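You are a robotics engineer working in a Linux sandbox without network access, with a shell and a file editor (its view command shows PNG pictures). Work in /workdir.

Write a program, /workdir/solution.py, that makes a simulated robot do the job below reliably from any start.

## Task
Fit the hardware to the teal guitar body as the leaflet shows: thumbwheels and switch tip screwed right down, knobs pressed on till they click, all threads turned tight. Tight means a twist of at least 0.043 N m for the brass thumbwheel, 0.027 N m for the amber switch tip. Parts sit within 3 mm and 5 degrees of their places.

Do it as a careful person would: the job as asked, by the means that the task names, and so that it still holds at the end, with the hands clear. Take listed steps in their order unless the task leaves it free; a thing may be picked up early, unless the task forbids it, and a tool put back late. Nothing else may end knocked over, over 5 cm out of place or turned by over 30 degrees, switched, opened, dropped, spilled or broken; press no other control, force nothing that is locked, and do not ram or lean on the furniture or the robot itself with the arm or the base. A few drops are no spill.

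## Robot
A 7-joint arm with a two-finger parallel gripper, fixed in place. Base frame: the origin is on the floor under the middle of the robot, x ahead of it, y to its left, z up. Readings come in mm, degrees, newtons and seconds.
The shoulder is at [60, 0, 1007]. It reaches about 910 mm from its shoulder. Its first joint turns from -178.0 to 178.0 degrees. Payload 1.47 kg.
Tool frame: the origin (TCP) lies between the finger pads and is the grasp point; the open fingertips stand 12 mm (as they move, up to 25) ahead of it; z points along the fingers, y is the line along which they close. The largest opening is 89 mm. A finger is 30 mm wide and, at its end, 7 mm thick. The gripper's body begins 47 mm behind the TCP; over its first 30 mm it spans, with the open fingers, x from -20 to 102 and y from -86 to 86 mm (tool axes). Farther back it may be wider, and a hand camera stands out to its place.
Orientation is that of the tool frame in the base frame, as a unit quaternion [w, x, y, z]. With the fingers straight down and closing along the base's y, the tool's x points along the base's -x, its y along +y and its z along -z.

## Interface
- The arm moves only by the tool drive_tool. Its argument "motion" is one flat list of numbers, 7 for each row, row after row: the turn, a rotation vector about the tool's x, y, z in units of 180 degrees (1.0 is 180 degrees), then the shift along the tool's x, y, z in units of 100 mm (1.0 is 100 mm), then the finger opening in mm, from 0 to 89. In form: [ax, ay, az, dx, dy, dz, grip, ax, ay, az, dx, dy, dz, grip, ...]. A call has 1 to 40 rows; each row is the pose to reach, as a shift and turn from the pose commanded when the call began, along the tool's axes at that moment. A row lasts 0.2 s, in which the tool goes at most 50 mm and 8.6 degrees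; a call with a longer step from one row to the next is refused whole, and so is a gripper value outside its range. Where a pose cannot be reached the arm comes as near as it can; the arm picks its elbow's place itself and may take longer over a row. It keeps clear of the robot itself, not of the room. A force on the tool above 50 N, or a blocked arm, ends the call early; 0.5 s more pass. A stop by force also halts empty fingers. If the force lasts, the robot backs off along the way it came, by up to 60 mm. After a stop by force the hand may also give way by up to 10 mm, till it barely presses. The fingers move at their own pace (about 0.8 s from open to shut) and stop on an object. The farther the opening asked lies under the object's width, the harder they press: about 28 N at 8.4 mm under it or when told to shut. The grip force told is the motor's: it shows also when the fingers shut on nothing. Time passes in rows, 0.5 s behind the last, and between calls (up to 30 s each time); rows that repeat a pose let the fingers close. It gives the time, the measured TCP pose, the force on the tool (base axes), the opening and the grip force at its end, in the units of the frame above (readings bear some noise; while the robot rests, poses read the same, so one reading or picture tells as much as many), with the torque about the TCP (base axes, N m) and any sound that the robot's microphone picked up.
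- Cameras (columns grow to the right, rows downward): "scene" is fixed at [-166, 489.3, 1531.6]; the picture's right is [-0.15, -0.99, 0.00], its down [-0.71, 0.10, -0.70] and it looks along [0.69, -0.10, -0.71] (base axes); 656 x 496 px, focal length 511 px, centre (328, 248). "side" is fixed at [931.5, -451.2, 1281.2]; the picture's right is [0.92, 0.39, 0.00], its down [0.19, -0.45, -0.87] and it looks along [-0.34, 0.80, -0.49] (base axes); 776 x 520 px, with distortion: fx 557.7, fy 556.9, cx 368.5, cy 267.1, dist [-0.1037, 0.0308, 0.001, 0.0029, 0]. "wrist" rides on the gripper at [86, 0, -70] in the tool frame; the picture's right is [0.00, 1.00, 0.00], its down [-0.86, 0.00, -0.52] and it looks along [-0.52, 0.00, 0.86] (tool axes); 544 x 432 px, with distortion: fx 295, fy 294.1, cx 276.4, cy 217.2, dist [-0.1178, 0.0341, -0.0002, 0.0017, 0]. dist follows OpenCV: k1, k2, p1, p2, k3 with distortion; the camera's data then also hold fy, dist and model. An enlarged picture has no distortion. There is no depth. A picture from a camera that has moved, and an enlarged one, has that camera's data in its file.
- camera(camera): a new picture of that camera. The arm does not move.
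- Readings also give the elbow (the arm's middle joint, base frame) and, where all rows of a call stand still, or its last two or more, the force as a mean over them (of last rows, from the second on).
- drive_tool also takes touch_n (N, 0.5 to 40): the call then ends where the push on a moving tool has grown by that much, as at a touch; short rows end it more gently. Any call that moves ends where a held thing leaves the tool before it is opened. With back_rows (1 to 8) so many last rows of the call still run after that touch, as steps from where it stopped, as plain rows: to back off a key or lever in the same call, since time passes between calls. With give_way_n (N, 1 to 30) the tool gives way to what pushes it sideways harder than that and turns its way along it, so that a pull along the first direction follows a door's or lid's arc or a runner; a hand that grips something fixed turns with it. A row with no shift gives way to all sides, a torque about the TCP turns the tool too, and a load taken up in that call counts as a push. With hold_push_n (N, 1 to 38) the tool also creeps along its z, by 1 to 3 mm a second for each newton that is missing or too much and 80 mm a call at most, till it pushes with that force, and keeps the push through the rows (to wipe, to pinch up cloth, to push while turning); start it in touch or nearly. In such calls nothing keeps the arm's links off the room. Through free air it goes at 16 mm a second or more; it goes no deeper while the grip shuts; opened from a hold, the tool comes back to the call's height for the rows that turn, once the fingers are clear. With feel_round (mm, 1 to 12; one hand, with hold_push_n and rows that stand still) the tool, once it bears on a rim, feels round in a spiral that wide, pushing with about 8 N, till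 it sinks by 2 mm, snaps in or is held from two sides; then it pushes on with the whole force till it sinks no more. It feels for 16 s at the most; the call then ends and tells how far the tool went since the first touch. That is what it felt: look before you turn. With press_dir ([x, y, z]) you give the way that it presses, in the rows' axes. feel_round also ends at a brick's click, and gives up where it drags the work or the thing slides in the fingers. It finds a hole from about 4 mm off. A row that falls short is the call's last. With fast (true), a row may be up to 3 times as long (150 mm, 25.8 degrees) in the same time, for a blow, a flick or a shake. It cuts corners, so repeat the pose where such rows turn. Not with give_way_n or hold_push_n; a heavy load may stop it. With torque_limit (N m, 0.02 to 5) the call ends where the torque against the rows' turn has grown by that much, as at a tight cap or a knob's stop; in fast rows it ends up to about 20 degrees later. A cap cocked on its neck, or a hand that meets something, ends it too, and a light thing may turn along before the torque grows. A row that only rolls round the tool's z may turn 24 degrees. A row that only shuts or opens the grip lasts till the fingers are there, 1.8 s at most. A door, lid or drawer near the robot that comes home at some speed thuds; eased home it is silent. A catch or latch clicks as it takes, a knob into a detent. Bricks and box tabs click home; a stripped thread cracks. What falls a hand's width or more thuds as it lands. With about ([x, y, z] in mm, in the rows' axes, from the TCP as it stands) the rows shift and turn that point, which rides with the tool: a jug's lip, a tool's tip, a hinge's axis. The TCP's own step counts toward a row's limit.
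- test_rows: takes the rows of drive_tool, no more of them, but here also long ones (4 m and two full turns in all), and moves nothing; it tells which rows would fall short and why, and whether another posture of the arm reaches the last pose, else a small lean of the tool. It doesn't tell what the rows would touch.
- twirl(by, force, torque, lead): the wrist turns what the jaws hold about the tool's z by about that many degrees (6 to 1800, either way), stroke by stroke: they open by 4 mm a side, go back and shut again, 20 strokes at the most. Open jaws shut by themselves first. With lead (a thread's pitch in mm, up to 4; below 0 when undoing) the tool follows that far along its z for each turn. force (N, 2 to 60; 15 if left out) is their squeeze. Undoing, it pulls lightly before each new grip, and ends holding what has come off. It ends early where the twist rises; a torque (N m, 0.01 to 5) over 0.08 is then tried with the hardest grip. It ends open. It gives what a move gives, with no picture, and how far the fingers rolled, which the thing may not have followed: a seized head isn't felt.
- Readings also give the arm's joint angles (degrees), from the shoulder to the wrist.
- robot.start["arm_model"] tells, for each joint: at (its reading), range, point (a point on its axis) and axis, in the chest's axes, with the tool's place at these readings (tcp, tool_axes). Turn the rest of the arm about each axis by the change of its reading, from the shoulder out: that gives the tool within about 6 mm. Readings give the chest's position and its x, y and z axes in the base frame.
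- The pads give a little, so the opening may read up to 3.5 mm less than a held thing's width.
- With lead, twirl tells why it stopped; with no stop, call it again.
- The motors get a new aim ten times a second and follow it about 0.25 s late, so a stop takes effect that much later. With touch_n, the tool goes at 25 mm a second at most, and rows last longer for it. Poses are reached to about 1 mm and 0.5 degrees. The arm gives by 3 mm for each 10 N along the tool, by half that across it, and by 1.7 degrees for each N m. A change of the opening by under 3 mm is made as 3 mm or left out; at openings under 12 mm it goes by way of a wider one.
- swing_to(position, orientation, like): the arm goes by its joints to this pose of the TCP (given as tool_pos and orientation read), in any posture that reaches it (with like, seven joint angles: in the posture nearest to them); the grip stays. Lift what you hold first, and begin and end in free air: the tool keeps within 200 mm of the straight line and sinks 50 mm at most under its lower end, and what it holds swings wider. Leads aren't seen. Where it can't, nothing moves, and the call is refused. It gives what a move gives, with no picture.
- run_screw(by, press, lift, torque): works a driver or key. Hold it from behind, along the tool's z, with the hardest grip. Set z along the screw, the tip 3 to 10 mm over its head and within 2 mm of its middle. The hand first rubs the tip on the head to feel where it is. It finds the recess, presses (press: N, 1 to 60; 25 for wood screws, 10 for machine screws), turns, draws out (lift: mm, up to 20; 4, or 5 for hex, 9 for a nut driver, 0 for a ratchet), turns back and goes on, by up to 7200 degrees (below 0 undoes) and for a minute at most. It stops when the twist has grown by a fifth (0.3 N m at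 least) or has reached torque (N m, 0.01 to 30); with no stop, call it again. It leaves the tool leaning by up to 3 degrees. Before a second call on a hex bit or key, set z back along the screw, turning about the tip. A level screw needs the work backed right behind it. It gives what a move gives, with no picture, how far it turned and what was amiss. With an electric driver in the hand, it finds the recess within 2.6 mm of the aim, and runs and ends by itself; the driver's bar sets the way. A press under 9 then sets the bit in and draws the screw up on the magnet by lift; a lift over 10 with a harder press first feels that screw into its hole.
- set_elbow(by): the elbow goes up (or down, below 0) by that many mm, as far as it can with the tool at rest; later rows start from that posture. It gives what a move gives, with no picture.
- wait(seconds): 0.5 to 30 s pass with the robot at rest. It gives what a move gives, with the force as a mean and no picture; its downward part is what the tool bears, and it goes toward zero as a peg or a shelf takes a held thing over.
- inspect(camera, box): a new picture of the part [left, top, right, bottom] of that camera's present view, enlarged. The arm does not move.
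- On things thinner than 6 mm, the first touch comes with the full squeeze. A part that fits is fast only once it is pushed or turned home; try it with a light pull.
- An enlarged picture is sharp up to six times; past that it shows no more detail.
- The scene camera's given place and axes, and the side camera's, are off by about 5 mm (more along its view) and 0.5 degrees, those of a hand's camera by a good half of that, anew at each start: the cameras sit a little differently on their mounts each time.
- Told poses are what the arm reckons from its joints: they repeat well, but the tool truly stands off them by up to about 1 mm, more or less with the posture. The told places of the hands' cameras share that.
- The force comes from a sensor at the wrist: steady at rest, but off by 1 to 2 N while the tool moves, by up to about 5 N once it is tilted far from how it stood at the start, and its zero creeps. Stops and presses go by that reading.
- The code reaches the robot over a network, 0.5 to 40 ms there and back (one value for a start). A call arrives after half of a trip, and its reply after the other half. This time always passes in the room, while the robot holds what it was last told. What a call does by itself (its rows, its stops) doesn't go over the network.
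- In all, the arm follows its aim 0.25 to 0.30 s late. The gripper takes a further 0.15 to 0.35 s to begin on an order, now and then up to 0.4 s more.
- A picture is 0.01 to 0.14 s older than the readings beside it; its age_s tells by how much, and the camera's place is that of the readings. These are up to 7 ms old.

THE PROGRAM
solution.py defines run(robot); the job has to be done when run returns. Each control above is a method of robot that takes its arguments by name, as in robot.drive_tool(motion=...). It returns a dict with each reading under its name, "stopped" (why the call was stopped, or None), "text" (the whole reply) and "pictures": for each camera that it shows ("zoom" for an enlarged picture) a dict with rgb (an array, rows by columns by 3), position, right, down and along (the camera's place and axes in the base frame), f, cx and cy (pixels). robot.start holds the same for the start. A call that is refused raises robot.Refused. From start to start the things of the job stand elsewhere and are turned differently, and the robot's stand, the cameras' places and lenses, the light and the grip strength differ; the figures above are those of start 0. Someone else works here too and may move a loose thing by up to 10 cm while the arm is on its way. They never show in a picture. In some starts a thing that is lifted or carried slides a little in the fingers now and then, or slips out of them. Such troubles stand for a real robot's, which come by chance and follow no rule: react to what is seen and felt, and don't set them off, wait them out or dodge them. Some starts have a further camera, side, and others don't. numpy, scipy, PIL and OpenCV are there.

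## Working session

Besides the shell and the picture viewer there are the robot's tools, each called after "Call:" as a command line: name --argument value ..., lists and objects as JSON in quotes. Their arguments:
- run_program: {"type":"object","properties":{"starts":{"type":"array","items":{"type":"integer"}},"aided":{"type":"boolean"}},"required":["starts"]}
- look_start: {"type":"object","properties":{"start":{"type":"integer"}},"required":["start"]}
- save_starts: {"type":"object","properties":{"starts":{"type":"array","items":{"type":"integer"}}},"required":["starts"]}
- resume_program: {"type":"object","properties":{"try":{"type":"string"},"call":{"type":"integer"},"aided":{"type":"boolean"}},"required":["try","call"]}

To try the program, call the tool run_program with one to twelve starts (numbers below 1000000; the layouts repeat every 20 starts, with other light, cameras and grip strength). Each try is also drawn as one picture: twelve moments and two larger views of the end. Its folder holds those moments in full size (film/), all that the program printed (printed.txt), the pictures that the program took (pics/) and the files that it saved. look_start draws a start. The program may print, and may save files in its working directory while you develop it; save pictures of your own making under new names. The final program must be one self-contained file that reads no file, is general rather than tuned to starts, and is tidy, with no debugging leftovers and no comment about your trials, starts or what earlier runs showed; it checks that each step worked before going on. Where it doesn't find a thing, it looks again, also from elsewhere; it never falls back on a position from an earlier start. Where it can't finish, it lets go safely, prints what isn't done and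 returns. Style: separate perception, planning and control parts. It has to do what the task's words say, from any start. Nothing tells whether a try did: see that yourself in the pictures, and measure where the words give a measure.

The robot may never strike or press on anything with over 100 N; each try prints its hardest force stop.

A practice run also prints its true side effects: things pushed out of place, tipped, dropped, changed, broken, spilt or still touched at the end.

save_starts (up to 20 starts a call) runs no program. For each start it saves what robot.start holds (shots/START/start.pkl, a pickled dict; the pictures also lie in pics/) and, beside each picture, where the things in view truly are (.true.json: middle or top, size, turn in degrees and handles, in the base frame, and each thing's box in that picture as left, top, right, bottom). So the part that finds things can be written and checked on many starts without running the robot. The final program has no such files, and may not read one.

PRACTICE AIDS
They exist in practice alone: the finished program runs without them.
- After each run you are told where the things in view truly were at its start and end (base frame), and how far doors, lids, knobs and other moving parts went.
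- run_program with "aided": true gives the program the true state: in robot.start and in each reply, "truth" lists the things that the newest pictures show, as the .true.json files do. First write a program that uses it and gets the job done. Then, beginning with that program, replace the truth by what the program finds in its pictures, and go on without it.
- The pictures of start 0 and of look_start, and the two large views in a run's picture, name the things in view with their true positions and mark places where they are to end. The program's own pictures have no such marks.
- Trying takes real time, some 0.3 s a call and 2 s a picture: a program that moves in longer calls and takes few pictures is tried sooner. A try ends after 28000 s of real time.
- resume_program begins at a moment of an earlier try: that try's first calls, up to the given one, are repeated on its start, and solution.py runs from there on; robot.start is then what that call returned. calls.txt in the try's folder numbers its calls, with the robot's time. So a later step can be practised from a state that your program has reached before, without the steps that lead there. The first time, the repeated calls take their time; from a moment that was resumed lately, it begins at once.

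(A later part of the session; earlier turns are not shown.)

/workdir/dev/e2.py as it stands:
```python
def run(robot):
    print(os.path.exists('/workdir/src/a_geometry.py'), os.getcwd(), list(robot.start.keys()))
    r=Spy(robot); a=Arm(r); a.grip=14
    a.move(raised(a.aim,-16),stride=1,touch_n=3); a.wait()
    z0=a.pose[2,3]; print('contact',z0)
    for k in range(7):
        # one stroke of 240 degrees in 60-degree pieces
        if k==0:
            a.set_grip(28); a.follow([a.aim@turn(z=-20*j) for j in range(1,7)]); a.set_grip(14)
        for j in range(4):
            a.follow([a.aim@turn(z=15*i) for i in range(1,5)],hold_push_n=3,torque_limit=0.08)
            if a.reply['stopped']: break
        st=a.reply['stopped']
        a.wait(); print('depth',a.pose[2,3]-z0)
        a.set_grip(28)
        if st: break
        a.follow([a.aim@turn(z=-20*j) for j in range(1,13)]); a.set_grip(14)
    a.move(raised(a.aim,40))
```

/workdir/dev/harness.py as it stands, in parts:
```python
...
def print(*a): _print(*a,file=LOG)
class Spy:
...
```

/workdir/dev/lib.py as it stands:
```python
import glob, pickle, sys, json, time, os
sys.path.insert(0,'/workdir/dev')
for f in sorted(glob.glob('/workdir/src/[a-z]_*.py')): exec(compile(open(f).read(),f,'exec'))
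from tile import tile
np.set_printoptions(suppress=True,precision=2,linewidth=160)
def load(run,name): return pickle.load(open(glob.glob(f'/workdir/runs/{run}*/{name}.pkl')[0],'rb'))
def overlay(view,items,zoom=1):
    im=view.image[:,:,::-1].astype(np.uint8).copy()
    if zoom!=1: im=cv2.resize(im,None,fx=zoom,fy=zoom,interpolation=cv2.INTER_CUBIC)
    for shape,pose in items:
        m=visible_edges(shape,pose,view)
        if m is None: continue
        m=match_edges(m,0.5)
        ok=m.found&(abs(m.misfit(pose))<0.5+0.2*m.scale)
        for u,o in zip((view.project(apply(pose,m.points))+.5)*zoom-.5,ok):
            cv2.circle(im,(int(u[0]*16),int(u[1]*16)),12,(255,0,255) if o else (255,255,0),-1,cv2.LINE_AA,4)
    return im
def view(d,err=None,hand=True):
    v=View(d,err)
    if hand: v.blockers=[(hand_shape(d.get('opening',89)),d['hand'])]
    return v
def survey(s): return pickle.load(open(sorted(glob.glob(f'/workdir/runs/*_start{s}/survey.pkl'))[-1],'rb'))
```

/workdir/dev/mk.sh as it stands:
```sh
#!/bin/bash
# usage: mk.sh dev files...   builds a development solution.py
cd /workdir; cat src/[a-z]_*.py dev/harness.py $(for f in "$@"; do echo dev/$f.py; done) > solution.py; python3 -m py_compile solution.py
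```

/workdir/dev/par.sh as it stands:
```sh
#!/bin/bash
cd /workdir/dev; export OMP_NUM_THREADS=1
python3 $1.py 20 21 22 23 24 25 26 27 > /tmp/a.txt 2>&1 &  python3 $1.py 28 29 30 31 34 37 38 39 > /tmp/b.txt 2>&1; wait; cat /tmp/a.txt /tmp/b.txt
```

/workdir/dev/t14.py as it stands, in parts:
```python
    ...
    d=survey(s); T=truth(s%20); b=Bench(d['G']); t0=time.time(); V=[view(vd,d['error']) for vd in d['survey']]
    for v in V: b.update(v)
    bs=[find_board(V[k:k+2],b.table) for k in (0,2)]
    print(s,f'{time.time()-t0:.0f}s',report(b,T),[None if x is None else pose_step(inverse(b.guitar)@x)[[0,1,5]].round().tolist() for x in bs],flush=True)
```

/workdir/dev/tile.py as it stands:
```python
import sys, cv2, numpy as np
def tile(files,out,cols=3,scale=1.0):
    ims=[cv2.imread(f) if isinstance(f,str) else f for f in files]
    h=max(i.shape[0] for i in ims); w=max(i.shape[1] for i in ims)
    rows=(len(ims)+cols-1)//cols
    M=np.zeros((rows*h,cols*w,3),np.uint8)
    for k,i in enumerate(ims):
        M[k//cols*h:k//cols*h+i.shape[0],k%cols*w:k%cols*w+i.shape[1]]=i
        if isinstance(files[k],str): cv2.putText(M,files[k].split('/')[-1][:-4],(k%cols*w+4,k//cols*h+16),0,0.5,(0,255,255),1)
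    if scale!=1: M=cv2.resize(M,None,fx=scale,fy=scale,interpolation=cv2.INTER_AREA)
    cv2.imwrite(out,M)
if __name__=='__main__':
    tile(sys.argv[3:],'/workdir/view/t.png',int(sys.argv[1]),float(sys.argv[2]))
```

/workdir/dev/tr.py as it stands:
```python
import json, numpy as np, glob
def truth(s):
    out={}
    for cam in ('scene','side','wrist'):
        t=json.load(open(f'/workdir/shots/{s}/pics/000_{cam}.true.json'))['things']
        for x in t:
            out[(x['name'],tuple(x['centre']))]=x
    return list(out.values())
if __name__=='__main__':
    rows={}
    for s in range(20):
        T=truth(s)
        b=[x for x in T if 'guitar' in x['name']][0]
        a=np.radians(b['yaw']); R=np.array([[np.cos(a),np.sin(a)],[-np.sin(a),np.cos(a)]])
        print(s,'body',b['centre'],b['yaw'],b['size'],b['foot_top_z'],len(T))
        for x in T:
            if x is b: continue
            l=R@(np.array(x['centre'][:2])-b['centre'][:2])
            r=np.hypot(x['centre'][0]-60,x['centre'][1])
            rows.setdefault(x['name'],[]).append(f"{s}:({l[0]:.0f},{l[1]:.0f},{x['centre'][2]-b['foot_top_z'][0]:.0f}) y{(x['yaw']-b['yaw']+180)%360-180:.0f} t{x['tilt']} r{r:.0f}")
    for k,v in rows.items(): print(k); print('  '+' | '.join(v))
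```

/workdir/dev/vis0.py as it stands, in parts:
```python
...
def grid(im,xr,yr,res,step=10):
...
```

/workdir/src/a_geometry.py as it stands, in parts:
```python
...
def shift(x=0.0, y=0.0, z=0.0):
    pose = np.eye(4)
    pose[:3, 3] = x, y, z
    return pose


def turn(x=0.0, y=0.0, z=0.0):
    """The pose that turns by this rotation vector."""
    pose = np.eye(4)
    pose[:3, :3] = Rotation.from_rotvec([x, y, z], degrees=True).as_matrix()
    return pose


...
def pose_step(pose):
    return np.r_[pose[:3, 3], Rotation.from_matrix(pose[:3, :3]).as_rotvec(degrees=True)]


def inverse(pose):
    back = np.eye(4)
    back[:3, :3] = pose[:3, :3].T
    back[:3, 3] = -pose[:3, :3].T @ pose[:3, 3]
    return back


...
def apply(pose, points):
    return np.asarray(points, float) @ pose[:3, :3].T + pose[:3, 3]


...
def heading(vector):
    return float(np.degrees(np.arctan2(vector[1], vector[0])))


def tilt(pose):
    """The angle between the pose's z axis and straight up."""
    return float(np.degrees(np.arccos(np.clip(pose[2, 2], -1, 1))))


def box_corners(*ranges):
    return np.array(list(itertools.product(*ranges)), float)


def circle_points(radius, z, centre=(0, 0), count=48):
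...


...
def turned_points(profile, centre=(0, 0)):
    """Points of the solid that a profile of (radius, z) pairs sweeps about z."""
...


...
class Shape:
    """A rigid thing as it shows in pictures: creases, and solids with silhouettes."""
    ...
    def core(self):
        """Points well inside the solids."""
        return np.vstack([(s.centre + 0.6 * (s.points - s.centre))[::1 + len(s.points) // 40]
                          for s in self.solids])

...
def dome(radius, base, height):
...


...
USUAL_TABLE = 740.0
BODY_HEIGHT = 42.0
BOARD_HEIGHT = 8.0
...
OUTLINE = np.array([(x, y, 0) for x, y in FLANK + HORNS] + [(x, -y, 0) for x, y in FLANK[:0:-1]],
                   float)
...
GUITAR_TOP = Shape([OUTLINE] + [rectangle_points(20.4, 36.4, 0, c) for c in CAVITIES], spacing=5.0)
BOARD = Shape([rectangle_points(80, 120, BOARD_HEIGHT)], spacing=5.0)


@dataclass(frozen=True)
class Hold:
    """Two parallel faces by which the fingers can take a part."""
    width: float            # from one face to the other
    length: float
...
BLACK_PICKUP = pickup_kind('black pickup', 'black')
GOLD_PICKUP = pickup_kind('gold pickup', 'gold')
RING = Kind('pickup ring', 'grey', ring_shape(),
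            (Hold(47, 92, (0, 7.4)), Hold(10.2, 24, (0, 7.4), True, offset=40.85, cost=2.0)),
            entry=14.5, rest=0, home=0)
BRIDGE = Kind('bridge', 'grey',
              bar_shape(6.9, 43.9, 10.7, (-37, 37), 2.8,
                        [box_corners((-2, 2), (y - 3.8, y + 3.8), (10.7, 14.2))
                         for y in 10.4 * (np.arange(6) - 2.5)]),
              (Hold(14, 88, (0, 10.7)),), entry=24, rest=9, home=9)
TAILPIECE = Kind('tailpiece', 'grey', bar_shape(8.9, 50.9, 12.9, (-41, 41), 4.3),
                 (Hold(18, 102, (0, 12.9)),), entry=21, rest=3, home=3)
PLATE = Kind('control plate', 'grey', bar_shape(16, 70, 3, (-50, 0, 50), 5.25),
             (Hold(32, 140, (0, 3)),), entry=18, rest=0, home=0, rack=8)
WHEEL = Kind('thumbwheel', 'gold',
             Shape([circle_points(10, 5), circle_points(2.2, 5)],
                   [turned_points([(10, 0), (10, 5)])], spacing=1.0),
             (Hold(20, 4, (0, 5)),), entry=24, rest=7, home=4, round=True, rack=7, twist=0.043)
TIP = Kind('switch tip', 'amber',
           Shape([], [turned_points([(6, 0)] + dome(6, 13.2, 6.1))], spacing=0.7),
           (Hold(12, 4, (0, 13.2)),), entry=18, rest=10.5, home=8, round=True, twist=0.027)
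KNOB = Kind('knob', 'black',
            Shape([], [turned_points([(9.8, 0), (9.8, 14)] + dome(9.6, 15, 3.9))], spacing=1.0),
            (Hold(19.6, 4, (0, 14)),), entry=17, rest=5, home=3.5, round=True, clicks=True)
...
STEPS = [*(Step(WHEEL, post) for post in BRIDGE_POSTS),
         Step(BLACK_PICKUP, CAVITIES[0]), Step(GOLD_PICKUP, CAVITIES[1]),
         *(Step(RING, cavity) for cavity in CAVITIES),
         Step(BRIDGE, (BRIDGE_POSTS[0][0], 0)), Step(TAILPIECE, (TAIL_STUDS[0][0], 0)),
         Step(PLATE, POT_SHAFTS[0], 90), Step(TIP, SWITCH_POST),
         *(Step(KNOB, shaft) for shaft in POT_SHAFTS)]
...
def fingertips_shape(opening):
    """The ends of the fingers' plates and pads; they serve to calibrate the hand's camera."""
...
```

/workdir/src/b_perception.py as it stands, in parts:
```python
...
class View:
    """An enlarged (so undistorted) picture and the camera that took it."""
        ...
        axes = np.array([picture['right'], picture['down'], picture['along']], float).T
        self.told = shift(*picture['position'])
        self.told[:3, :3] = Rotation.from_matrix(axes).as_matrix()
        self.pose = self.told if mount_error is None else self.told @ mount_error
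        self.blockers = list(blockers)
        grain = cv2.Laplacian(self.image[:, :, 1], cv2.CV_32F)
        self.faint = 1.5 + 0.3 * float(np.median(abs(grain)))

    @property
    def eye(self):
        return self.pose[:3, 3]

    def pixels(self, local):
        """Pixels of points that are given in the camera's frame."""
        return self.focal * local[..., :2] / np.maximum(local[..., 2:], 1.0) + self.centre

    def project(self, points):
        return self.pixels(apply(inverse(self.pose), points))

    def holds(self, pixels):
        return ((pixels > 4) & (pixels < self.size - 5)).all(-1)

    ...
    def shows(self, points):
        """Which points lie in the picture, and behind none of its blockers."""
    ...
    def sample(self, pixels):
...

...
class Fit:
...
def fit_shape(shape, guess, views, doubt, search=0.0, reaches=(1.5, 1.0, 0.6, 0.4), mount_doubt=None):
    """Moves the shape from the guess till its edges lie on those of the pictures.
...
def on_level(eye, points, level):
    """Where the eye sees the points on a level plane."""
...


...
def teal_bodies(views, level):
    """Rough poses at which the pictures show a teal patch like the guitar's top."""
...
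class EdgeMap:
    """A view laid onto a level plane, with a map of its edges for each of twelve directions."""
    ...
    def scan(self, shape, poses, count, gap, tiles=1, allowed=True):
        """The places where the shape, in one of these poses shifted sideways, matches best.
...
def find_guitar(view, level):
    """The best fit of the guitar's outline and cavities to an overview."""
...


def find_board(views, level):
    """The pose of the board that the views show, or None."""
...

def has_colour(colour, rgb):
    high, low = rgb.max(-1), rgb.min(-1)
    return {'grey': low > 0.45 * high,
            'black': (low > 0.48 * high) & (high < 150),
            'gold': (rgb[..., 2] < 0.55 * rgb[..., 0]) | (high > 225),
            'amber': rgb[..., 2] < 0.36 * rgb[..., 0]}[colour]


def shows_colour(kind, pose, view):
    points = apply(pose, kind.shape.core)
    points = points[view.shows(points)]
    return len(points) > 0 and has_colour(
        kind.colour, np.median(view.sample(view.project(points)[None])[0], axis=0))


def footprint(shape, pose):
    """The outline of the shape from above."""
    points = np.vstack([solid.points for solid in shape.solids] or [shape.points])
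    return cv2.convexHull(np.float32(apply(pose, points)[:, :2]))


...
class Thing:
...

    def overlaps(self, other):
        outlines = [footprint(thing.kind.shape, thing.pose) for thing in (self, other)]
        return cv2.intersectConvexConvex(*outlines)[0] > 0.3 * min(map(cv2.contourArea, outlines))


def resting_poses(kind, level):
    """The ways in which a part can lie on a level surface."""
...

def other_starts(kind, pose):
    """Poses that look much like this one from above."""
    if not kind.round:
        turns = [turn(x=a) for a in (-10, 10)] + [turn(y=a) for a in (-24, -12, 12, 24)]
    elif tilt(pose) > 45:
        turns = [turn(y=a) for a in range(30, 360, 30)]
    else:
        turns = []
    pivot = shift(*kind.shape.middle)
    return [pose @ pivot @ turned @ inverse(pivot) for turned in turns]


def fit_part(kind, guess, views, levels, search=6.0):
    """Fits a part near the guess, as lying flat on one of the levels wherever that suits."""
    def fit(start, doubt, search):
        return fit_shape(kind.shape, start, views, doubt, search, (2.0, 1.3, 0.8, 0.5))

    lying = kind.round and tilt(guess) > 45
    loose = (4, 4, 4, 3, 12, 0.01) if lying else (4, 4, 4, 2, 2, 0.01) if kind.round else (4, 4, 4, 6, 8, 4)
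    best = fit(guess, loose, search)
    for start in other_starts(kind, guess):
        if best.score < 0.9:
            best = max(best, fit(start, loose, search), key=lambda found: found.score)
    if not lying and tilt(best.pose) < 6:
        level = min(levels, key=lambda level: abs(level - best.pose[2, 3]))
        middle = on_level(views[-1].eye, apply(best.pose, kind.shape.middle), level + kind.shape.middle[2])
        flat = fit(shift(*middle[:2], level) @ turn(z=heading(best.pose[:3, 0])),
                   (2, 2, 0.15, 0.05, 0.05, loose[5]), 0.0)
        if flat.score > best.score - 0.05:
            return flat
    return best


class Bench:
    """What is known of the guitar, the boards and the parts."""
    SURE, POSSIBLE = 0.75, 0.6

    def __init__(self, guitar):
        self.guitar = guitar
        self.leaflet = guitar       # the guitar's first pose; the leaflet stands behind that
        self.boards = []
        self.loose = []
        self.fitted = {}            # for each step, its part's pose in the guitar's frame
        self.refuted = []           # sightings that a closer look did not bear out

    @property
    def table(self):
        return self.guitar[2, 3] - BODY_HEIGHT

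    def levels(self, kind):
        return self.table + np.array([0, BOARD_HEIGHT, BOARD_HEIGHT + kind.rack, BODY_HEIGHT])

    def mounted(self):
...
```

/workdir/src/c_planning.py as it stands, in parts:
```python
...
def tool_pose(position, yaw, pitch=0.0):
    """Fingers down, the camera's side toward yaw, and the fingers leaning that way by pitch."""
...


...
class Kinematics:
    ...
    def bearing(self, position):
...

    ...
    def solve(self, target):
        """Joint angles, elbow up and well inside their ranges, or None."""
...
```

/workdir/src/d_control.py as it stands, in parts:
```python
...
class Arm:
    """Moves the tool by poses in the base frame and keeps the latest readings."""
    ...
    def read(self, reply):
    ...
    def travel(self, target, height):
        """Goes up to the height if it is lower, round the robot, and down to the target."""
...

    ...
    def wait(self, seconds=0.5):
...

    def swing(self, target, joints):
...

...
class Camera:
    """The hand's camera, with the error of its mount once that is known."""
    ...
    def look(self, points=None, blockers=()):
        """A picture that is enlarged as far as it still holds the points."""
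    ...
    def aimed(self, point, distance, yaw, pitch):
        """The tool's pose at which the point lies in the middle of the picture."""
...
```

View /workdir/view/t.png

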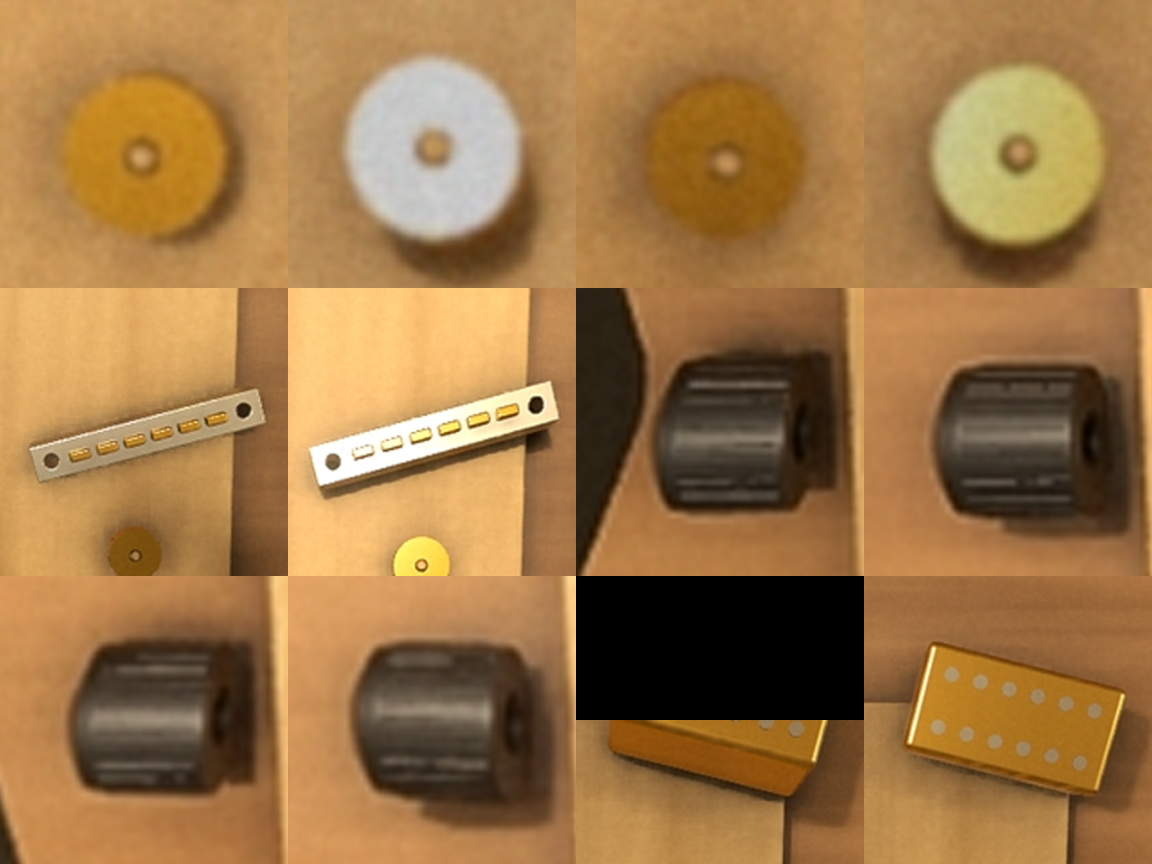

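```bash
cd /workdir && python3 - <<'E'
p='src/a_geometry.py'; s=open(p).read()
s=s.replace('''        return np.vstack([(s.centre + 0.6 * (s.points - s.centre))[::1 + len(s.points) // 40]
                          for s in self.solids])''','''        return np.vstack([(s.centre + 0.6 * (s.points - s.centre))[::1 + len(s.points) // 40]
                          for s in self.solids if s.radius > 8])''')
s=s.replace('''            Shape([], [turned_points([(9.8, 0), (9.8, 14)] + dome(9.6, 15, 3.9))], spacing=1.0),''',
'''            Shape([circle_points(3.3, 0)],
                  [turned_points([(9.8, 0), (9.8, 14)] + dome(9.6, 15, 3.9))], spacing=1.0),''')
open(p,'w').write(s)
p='src/b_perception.py'; s=open(p).read()
a=s.index('def has_colour'); b=s.index('def footprint')
s=s[:a]+'''def has_colour(colour, rgb):
    """Glare turns gold white, so all that is not black passes for gold."""
    grey = rgb.min(-1) > 0.46 * rgb.max(-1)
    black = grey & (rgb.max(-1) < 165)
    return {'grey': grey, 'black': black, 'gold': ~black,
            'amber': rgb[..., 2] < 0.36 * rgb[..., 0]}[colour]


def shows_colour(kind, pose, views):
    """Whether the part has its colour in the view where it glares least."""
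    points = apply(pose, kind.shape.core)
    shown = [(view, points[view.shows(points)]) for view in views]
    colours = [np.median(view.sample(view.project(seen)[None])[0], axis=0)
               for view, seen in shown if len(seen) > len(points) / 3]
    if kind.colour == 'grey':
        return any(has_colour('grey', rgb) for rgb in colours)
    return bool(colours) and has_colour(kind.colour, min(colours, key=np.sum))


'''+s[b:]
a=s.index('def other_starts')
s=s[:a]+'''def fit_part(kind, guess, views, levels, search=6.0):
    """Fits a part near the guess: resting flat on one of the levels, unless a tilt suits better."""
    shape, reaches = kind.shape, (2.0, 1.3, 0.8, 0.5)
    lying = kind.round and tilt(guess) > 45

    def best_of(starts, doubt):
        best = Fit(guess, 0.0, 0.0)
        for start in starts:
            if best.score < 0.9:
                fit = fit_shape(shape, start, views, doubt, search, reaches)
                best = max(best, fit, key=lambda found: found.score)
        return best

    def laid(level, yaw, slide):
        pose = shift(z=level) @ turn(z=heading(guess[:3, 0]) + yaw) @ shift(y=slide)
        pose = pose @ shift(z=shape.high[0]) @ turn(x=90) if lying else pose
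        middle = on_level(views[-1].eye, apply(guess, shape.middle), apply(pose, shape.middle)[2])
        return shift(*middle - apply(pose @ shift(y=-slide), shape.middle)) @ pose

    if lying:
        starts = [laid(level, yaw, 0) for yaw in range(0, 360, 30) for level in levels]
        return max((best_of([start], (4, 0.3, 4, 1.5, 12, 0.01)) for start in starts),
                   key=lambda fit: fit.score)
    slides, yaw_doubt = ((0,), 0.01) if kind.round else ((0, -10, 10), 4)
    flat = best_of([laid(level, 0, slide) for slide in slides for level in levels],
                   (4, 4, 0.2, 0.05, 0.05, yaw_doubt))
    if flat.score > 0.9 or kind.round:
        return flat
    pivot = shift(z=shape.high[2])
    turns = [turn(x=angle) for angle in (-10, 10)] + [turn(y=angle) for angle in (-20, 20)]
    tilted = best_of([guess] + [flat.pose @ pivot @ turned @ inverse(pivot) for turned in turns],
                     (4, 4, 3, 6, 8, 4))
    return tilted if tilted.score > flat.score + 0.06 else flat


class Bench:
    """What is known of the guitar, the boards and the parts."""
    SURE, POSSIBLE = 0.75, 0.55

    def __init__(self, guitar):
        self.guitar = guitar
        self.leaflet = guitar       # the guitar's first pose; the leaflet stands behind that
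        self.boards = []
        self.loose = []
        self.fitted = {}            # for each step, its part's pose in the guitar's frame
        self.refuted = []           # sightings that a closer look did not bear out

    @property
    def table(self):
        return self.guitar[2, 3] - BODY_HEIGHT

    def levels(self, kind, point):
        """The levels on which a part may rest, with its middle about over the point."""
        def inside(shape, pose):
            outline = np.float32(apply(pose, shape.points)[:, :2])
            return cv2.pointPolygonTest(outline, tuple(map(float, point[:2])), True)

        if inside(GUITAR_OUTLINE, self.guitar) > 0:
            return [self.guitar[2, 3]]
        depth = max((inside(BOARD, board) for board in self.boards), default=0)
        on_table = depth < 8
        on_board = depth > -8 or len(self.boards) < 2
        heights = [0] * on_table + sorted({BOARD_HEIGHT + kind.rack, BOARD_HEIGHT})[::-1] * on_board
        return [self.table + height for height in heights]

    def mounted(self):
        return [Thing(step.kind, self.guitar @ pose) for step, pose in self.fitted.items()]

    def best(self, kind):
        """The most promising loose part of a kind, or None."""
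        return max((thing for thing in self.loose if thing.kind is kind),
                   key=lambda thing: thing.score, default=None)

    def lacks(self, kind):
        needed = sum(step.kind is kind and step not in self.fitted for step in STEPS)
        return sum(thing.kind is kind and thing.score > self.SURE for thing in self.loose) < needed

    def measure(self, kind, guess, views):
        """The part near the guess, or None if its edges or its colour are not there."""
        fit = fit_part(kind, guess, views, self.levels(kind, apply(guess, kind.shape.middle)))
        score = fit.score - 0.3 * max(0.0, 0.9 - fit.seen)
        good = score > self.POSSIBLE and shows_colour(kind, fit.pose, views)
        return Thing(kind, fit.pose, score) if good else None

    def add(self, thing):
        """Keeps the better one where two sightings overlap."""
        rivals = [other for other in self.loose if other.overlaps(thing)]
        if all(thing.merit > other.merit for other in rivals):
            self.loose = [other for other in self.loose if other not in rivals] + [thing]

    def update(self, views):
        """Forgets the parts that have left their places in the views, and adds new ones."""
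        self.loose = [thing for thing in self.loose if not self.is_gone(thing, views)]
        for view in views:
            for edges, region in self.surfaces(view):
                for kind in filter(self.lacks, KINDS):
                    for guess in self.guesses(kind, edges, region):
                        if self.is_news(Thing(kind, guess), views):
                            thing = self.measure(kind, guess, views)
                            if thing:
                                self.add(thing)

    def is_gone(self, thing, views):
        fit = fit_shape(thing.kind.shape, thing.pose, views, (2, 2, 2, 3, 3, 2), search=4)
        return fit.seen > 0.8 and (fit.score < 0.45 or not shows_colour(thing.kind, fit.pose, views))

    def is_news(self, sighting, views):
        known = self.mounted() + [thing for thing in self.loose if thing.score > self.SURE]
        known += [thing for thing in self.refuted if thing.kind is sighting.kind]
        return not any(sighting.overlaps(thing) for thing in known) and (
            sighting.kind is RING or shows_colour(sighting.kind, sighting.pose, views))

    def surfaces(self, view):
        """Edge maps of the view, for the cells beside the guitar and for those on it."""
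        for on_guitar, level in ((False, self.table + BOARD_HEIGHT / 2), (True, self.guitar[2, 3])):
            edges = EdgeMap(view, level + SCAN_HEIGHT, 1.5)
            corners = (apply(self.guitar, OUTLINE) - edges.grid[0, 0])[:, :2] / edges.cell
            body = cv2.fillPoly(np.zeros(edges.grid.shape[:2], np.uint8), [np.int32(corners)], 1)
            region = (body == on_guitar) & view.holds(view.project(edges.grid))
            if region.any():
                yield edges, region

    def guesses(self, kind, edges, region):
        level = edges.level - SCAN_HEIGHT
        poses = resting_poses(kind, level)
        if kind.rack and level < self.guitar[2, 3] - 1:
            poses += resting_poses(kind, self.table + BOARD_HEIGHT + kind.rack)
        if kind.colour != 'grey':
            region = region & has_colour(kind.colour, edges.colours)
        tiles = 3 if kind.round or kind.shape.high[2] > 20 else 1
        return edges.scan(kind.shape, poses, 5 if kind.round else 3, 15, tiles, region)
'''
s=s.replace('''    def overlaps(self, other):''','''    @property
    def merit(self):
        """A small round outline lies on edges by chance more easily."""
        return self.score - 0.2 * self.kind.round

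    def overlaps(self, other):''')
s=s.replace('''class Bench:''','''SCAN_HEIGHT = 12.0


class Bench:''')
open(p,'w').write(s)
p='src/a_geometry.py'; s=open(p).read()
s=s.replace("BOARD = Shape(","GUITAR_OUTLINE = Shape([OUTLINE], spacing=5.0)\nBOARD = Shape(")
s=s.replace('''

@dataclass(frozen=True)
class Step:''','''KINDS = PLATE, RING, BLACK_PICKUP, GOLD_PICKUP, BRIDGE, TAILPIECE, WHEEL, KNOB, TIP


@dataclass(frozen=True)
class Step:''')
open(p,'w').write(s)
p='dev/t14.py'; s=open(p).read()
s=s.replace('''    for v in V: b.update(v)
    bs=[find_board(V[k:k+2],b.table) for k in (0,2)]''','''    bs=[find_board(V[k:k+2],b.table) for k in (0,2)]; b.boards=bs
    for k in (0,2): b.update(V[k:k+2])''').replace(",[None if x is None else pose_step(inverse(b.guitar)@x)[[0,1,5]].round().tolist() for x in bs]","")
open(p,'w').write(s)
E
dev/par.sh t14
```

```text
20 23s ['FALSE switch tip 0.56 [687. -83. 746.]']
21 24s ['gold pickup 0.69 e[-0.4 -0.7 -0. ] t0/0', 'bridge 0.71 e[-0.3  0.1 -0.1] t0/0', 'tailpiece 0.77 e[-2.  -0.1 -2.8] t15/0']
22 17s ['tailpiece 0.87 e[ 0.7  0.6 -0.4] t9/0']
23 38s ['pickup ring 0.81 e[-0.6 -2.4 -1.8] t10/7', 'gold pickup 0.70 e[-0.6 -0.4 -0.2] t0/0', 'FALSE bridge 0.59 [715. 279. 747.]', 'FALSE tailpiece 0.60 [600.  89. 746.]', 'FALSE control plate 0.55 [253. 470. 758.]', 'tailpiece 0.70 e[-1.8 -3.  -3.8] t18/0']
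24 30s ['gold pickup 0.69 e[-0.3 -0.2 -0.2] t0/0', 'FALSE tailpiece 0.58 [ 397. -380.  750.]', 'tailpiece 0.79 e[-1.7 -0.5 -2.9] t17/0']
25 24s ['FALSE control plate 0.56 [684.  64. 749.]']
26 22s ['FALSE tailpiece 0.72 [767. -33. 749.]', 'FALSE tailpiece 0.66 [853.  45. 752.]', 'FALSE control plate 0.56 [273. 590. 747.]']
27 20s ['bridge 0.68 e[-0.4 -0.4  0. ] t0/0']
28 37s ['gold pickup 0.67 e[-0.   0.4  0.2] t0/0', 'FALSE tailpiece 0.60 [637.  32. 756.]', 'bridge 0.71 e[0.3 0.4 0.3] t0/0']
29 22s ['gold pickup 0.69 e[0.4 0.3 0.2] t0/0']
30 36s ['black pickup 0.69 e[-1.6  2.2 -2.3] t20/21', 'gold pickup 0.66 e[-0.7  1.5 -1.4] t13/14', 'bridge 0.72 e[-0.6  0.3 -0.5] t0/0']
31 32s ['gold pickup 0.69 e[-0.1 -0.5  0.1] t0/0', 'tailpiece 0.79 e[ 0.9 -0.4  0.1] t9/0', 'control plate 0.72 e[-0.1 -0.5  0.5] t0/0']
34 19s ['FALSE tailpiece 0.55 [662.  72. 756.]', 'tailpiece 0.89 e[ 0.2  0.6 -0.7] t7/0']
37 21s ['MISSED black dome knob']
38 22s ['gold pickup 0.71 e[-0.4  0.1 -0.2] t0/0', 'FALSE tailpiece 0.57 [656. 188. 753.]', 'MISSED black dome knob']
39 21s ['gold pickup 0.71 e[-0.2  0.2  0.4] t0/0', 'tailpiece 0.79 e[-1.7 -1.  -2. ] t16/0']
```

```bash
cd /workdir/dev && cat > t16.py <<'E'
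from lib import *
from tr import truth
ims=[]
for s in (37,38):
    d=survey(s); t=[x for x in truth(s%20) if 'knob' in x['name']][0]; print(t)
    V=[view(d['survey'][k],d['error']) for k in (2,3)]
    g=shift(*t['centre'])@turn(z=heading(d['G'][:3,0])-90)@turn(x=90)@shift(z=-9.45)
    f=fit_part(KNOB,g,V,[740]); print(f.score,f.seen,apply(f.pose,KNOB.shape.middle),f.pose[:3,2],g[:3,2])
    for p in (g,f.pose):
      for v in V:
        u=v.project(np.array(t['centre'],float)); Z=7
        im=cv2.copyMakeBorder(overlay(v,[(KNOB.shape,p)],Z),160,160,160,160,0); u=(u*Z).astype(int).clip(0); ims.append(im[u[1]:u[1]+320,u[0]:u[0]+320])
tile(ims,'/workdir/view/t.png',4,1)
E
python3 t16.py
```

```text
{'name': 'black dome knob', 'centre': [101.0, 534.0, 750.0], 'size': [20.0, 20.0, 19.0], 'yaw': -131.0, 'tilt': 87, 'foot_top_z': [736.0, 763.0], 'box': [282, 141, 299, 159]}
0.6021505376344086 1.0 [103.66 531.91 749.64] [ 0.69 -0.73 -0.  ] [-0.69  0.72  0.  ]
{'name': 'black dome knob', 'centre': [85.0, 588.0, 750.0], 'size': [20.0, 20.0, 19.0], 'yaw': 44.0, 'tilt': 87, 'foot_top_z': [736.0, 763.0], 'box': [444, 88, 468, 112]}
0.4748603351955307 1.0 [ 87.23 584.97 749.66] [ 0.7  -0.71 -0.  ] [-0.71  0.71  0.  ]
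```

View /workdir/view/t.png

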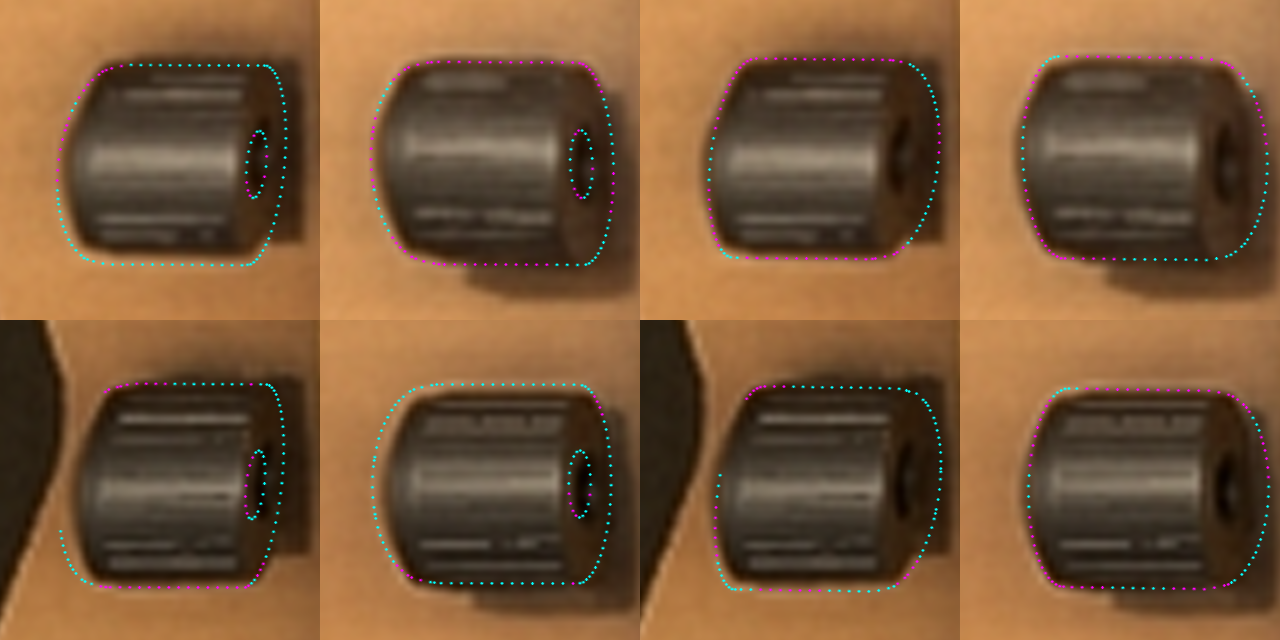

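```bash
cd /workdir && cat > dev/s2.py <<'E'

def keep(v): return dict(rgb=v.image.astype(np.uint8),f=v.focal,cx=v.centre[0]+.5,cy=v.centre[1]+.5,right=v.told[:3,0],down=v.told[:3,1],along=v.told[:3,2],position=v.told[:3,3],hand=v.blockers[0][1])
def run(robot):
    truth=robot.start.get('truth'); r=Spy(robot); a=Arm(r); cam=Camera(a); kin=a.kinematics; out={}
    level=USUAL_TABLE+BODY_HEIGHT
    g=teal_bodies([View(p) for n,p in robot.start['pictures'].items() if n=='scene'],level)[0]
    T=cam.aimed(g[:3,3],380,kin.bearing(g[:3,3]),28); a.swing(T,kin.solve(T)); a.wait()
    v=cam.look(); f=find_guitar(v,level); G=f.pose
    yaw=heading(G[:3,1])
    a.travel(tool_pose(apply(G,(-60,10,90)),yaw,10),0)
    fv=[cam.look(apply(a.pose,box_corners((-18,18),(s*41,s*58),(-15,18)))) for s in (-1,1)]
    for v in fv: v.blockers=[]
    f=fit_shape(fingertips_shape(a.opening),a.pose,fv,[1e-3]*6,search=8,mount_doubt=(3,3,3,.25,.25,.25))
    cam.error=inverse(fv[0].told)@fv[0].pose; out['error']=cam.error
    for name,t in (('lying',[t for t in truth if t['tilt']>45][0]),('knob',[t for t in truth if 'knob' in t['name'] and t['tilt']<45][0])):
        c=np.array(t['centre'],float); out[name]=[]; out[name+'_t']=t
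        for dy,p,d in ((0,31,190),(0,0,165),(-90,0,165),(90,0,165),(-135,0,165),(135,0,165))[:6 if name=='lying' else 3]:
            T=cam.aimed(c,d,kin.bearing(c)+dy,p); T[2,3]=max(T[2,3],825)
            a.travel(T,0); out[name].append(keep(cam.look(c+box_corners(*[(-15,15)]*3))))
    pickle.dump(out,open('close.pkl','wb'))
E
dev/mk.sh s2
```

```text
(no output)
```

Call:
run_program --starts '[38,39]' --aided true

```text
start 38: the program ran to its end; ended at 47 s after 24 calls; force stops 0; side effects: none; picture: runs/017_start38/film.png
truly, at the start (base frame, mm): teal guitar body middle [428.0, 329.0, 773.0], turned -45.0 degrees; black bridge pickup middle [672.0, 163.0, 761.0], turned -45.0 degrees; cream pickup ring middle [529.0, 52.0, 750.0], turned -33.0 degrees; gold neck pickup middle [774.0, 134.0, 761.0], turned -149.0 degrees; cream pickup ring middle [705.0, 50.0, 752.0], turned 45.0 degrees; six-saddle bridge middle [255.0, 562.0, 755.0], turned -120.0 degrees; black tailpiece middle [184.0, 670.0, 754.0], turned -165.0 degrees; white control plate middle [120.0, 487.0, 757.0], turned -44.0 degrees; brass thumbwheel middle [163.0, 588.0, 757.0], turned -44.0 degrees; black dome knob middle [85.0, 588.0, 750.0], turned 44.0 degrees; brass thumbwheel middle [220.0, 532.0, 757.0], turned -44.0 degrees; black dome knob middle [158.0, 525.0, 757.0], turned -44.0 degrees; amber switch tip middle [197.0, 487.0, 757.0], turned -44.0 degrees; hardware board middle [183.0, 551.0, 750.0], turned -44.0 degrees
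truly, at the end (base frame, mm): teal guitar body middle [428.0, 329.0, 773.0], turned -45.0 degrees; black bridge pickup middle [672.0, 163.0, 761.0], turned -45.0 degrees; cream pickup ring middle [529.0, 52.0, 750.0], turned -33.0 degrees; gold neck pickup middle [774.0, 134.0, 761.0], turned -149.0 degrees; cream pickup ring middle [705.0, 50.0, 752.0], turned 45.0 degrees; six-saddle bridge middle [255.0, 562.0, 755.0], turned -120.0 degrees; black tailpiece middle [184.0, 670.0, 754.0], turned -165.0 degrees; white control plate middle [120.0, 487.0, 757.0], turned -44.0 degrees; brass thumbwheel middle [163.0, 588.0, 757.0], turned -44.0 degrees; black dome knob middle [85.0, 588.0, 750.0], turned 44.0 degrees; brass thumbwheel middle [220.0, 532.0, 757.0], turned -44.0 degrees; black dome knob middle [158.0, 525.0, 757.0], turned -44.0 degrees; amber switch tip middle [197.0, 487.0, 757.0], turned -44.0 degrees; hardware board middle [183.0, 551.0, 750.0], turned -44.0 degrees

start 39: the program ran to its end; ended at 48 s after 24 calls; force stops 0; side effects: none; picture: runs/017_start39/film.png
truly, at the start (base frame, mm): teal guitar body middle [375.0, 282.0, 773.0], turned -46.0 degrees; black bridge pickup middle [633.0, 130.0, 761.0], turned -42.0 degrees; cream pickup ring middle [552.0, 41.0, 752.0], turned -42.0 degrees; gold neck pickup middle [701.0, 98.0, 761.0], turned 102.0 degrees; cream pickup ring middle [612.0, -13.0, 752.0], turned -42.0 degrees; six-saddle bridge middle [184.0, 563.0, 755.0], turned 47.0 degrees; black tailpiece middle [215.0, 596.0, 754.0], turned 47.0 degrees; white control plate middle [83.0, 457.0, 757.0], turned -43.0 degrees; brass thumbwheel middle [124.0, 558.0, 757.0], turned -43.0 degrees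; black dome knob middle [80.0, 534.0, 757.0], turned -43.0 degrees; brass thumbwheel middle [182.0, 503.0, 757.0], turned -43.0 degrees; black dome knob middle [120.0, 496.0, 757.0], turned -43.0 degrees; amber switch tip middle [183.0, 447.0, 754.0], turned 47.0 degrees; guitar hardware leaflet middle [656.0, 510.0, 873.0], turned -48.0 degrees; pickup board middle [622.0, 59.0, 744.0], turned -42.0 degrees
truly, at the end (base frame, mm): teal guitar body middle [375.0, 282.0, 773.0], turned -46.0 degrees; black bridge pickup middle [633.0, 130.0, 761.0], turned -42.0 degrees; cream pickup ring middle [552.0, 41.0, 752.0], turned -42.0 degrees; gold neck pickup middle [701.0, 98.0, 761.0], turned 102.0 degrees; cream pickup ring middle [612.0, -13.0, 752.0], turned -42.0 degrees; six-saddle bridge middle [184.0, 563.0, 755.0], turned 47.0 degrees; black tailpiece middle [215.0, 596.0, 754.0], turned 47.0 degrees; white control plate middle [83.0, 457.0, 757.0], turned -43.0 degrees; brass thumbwheel middle [124.0, 558.0, 757.0], turned -43.0 degrees; black dome knob middle [80.0, 534.0, 757.0], turned -43.0 degrees; brass thumbwheel middle [182.0, 503.0, 757.0], turned -43.0 degrees; black dome knob middle [120.0, 496.0, 757.0], turned -43.0 degrees; amber switch tip middle [183.0, 447.0, 754.0], turned 47.0 degrees; hardware board middle [145.0, 522.0, 750.0], turned -43.0 degrees
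```

```bash
cd /workdir/dev && cat > t17.py <<'E'
from lib import *
ims=[]
for s,key in ((38,'lying'),(39,'lying'),(38,'knob')):
    d=pickle.load(open(sorted(glob.glob(f'/workdir/runs/*_start{s}/close.pkl'))[-1],'rb'))
    ims+=[v['rgb'][40:400,92:452,::-1].copy() for v in d[key]]
tile(ims,'/workdir/view/t.png',6,0.75)
E
python3 t17.py
```

```text
(no output)
```

View /workdir/view/t.png

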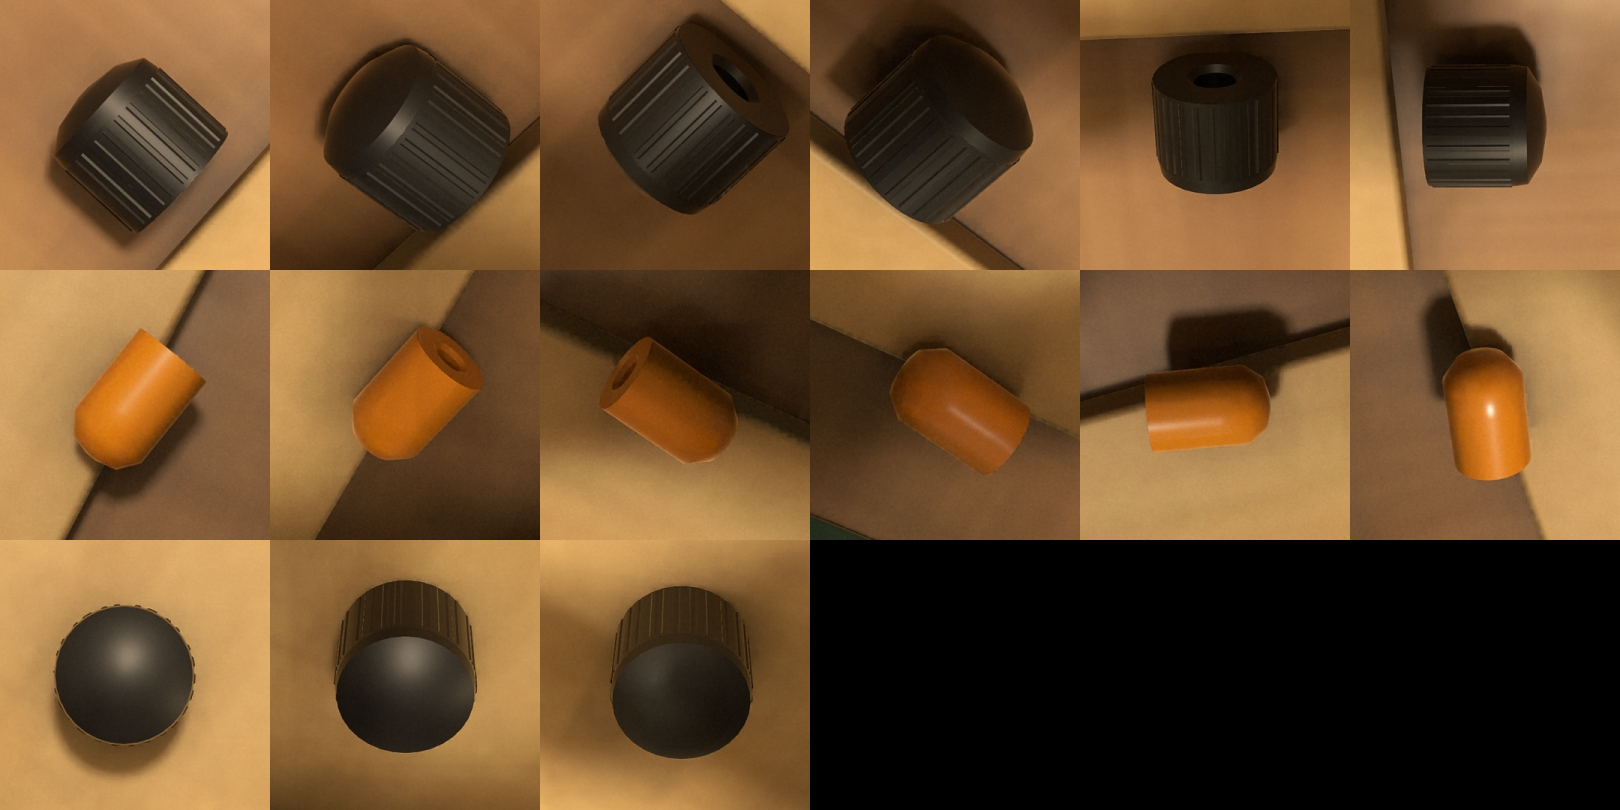

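```bash
cd /workdir/dev && cat > t18.py <<'E'
from lib import *
from scipy.optimize import minimize
def knob(p):
    r,z1,r2,z2,r3,z3,z4,h=p
    return Shape([circle_points(h,0),circle_points(r-.1,0),circle_points(r2,z2)],[turned_points([(r,0),(r,z1),(r2,z2),(r3,z3),(0.1,z4)])],spacing=.7)
def tip(p):
    r,z1,r2,z2,r3,z3,z4,h=p
    return Shape([circle_points(h,0),circle_points(r,0)],[turned_points([(r,0),(r,z1),(r2,z2),(r3,z3),(0.1,z4)])],spacing=.5)
ims=[]
for s,mk,p,lev in ((38,knob,[9.6,14,9,16.2,5,18.2,19,4.2],740),(39,tip,[6,14,4.9,17,2.6,18.6,19,2.8],748)):
    d=pickle.load(open(sorted(glob.glob(f'/workdir/runs/*_start{s}/close.pkl'))[-1],'rb')); V=[view(v,d['error']) for v in d['lying']]; sh=mk(p)
    best=max((fit_shape(sh,shift(*d['lying_t']['centre'])@turn(z=y)@turn(x=90)@shift(z=-9.5),V,(2,2,2,3,10,.01),search=3) for y in range(0,360,30)),key=lambda f:f.score)
    print(best.score,apply(best.pose,sh.middle),tilt(best.pose))
    for v in V:
        f=fit_shape(sh,best.pose,[v],(.5,.5,.5,.5,.5,.01)); print(round(f.score,2),pose_step(inverse(best.pose)@f.pose)[:3]); ims.append(overlay(v,[(sh,f.pose)])[50:390,102:442])
tile(ims,'/workdir/view/t.png',4,1.1)
E
python3 t18.py
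```

```text
0.5546052631578947 [ 84.38 587.23 748.79] 86.04328276068772
0.45 [ 0.09 -0.13  0.56]
0.65 [0.36 0.44 0.37]
0.62 [0.12 0.06 0.01]
0.65 [0.31 0.28 0.28]
0.62 [ 0.36  0.31 -0.1 ]
0.58 [-0.24 -0.06  0.41]
0.8730800323362975 [182.73 446.96 754.83] 91.35551601342016
0.95 [0.09 0.22 0.14]
0.85 [-0.3   0.33 -0.03]
0.93 [ 0.13  0.07 -0.17]
0.95 [-0.07  0.18  0.05]
0.85 [ 0.14  0.06 -0.09]
0.91 [0.03 0.37 0.23]
```

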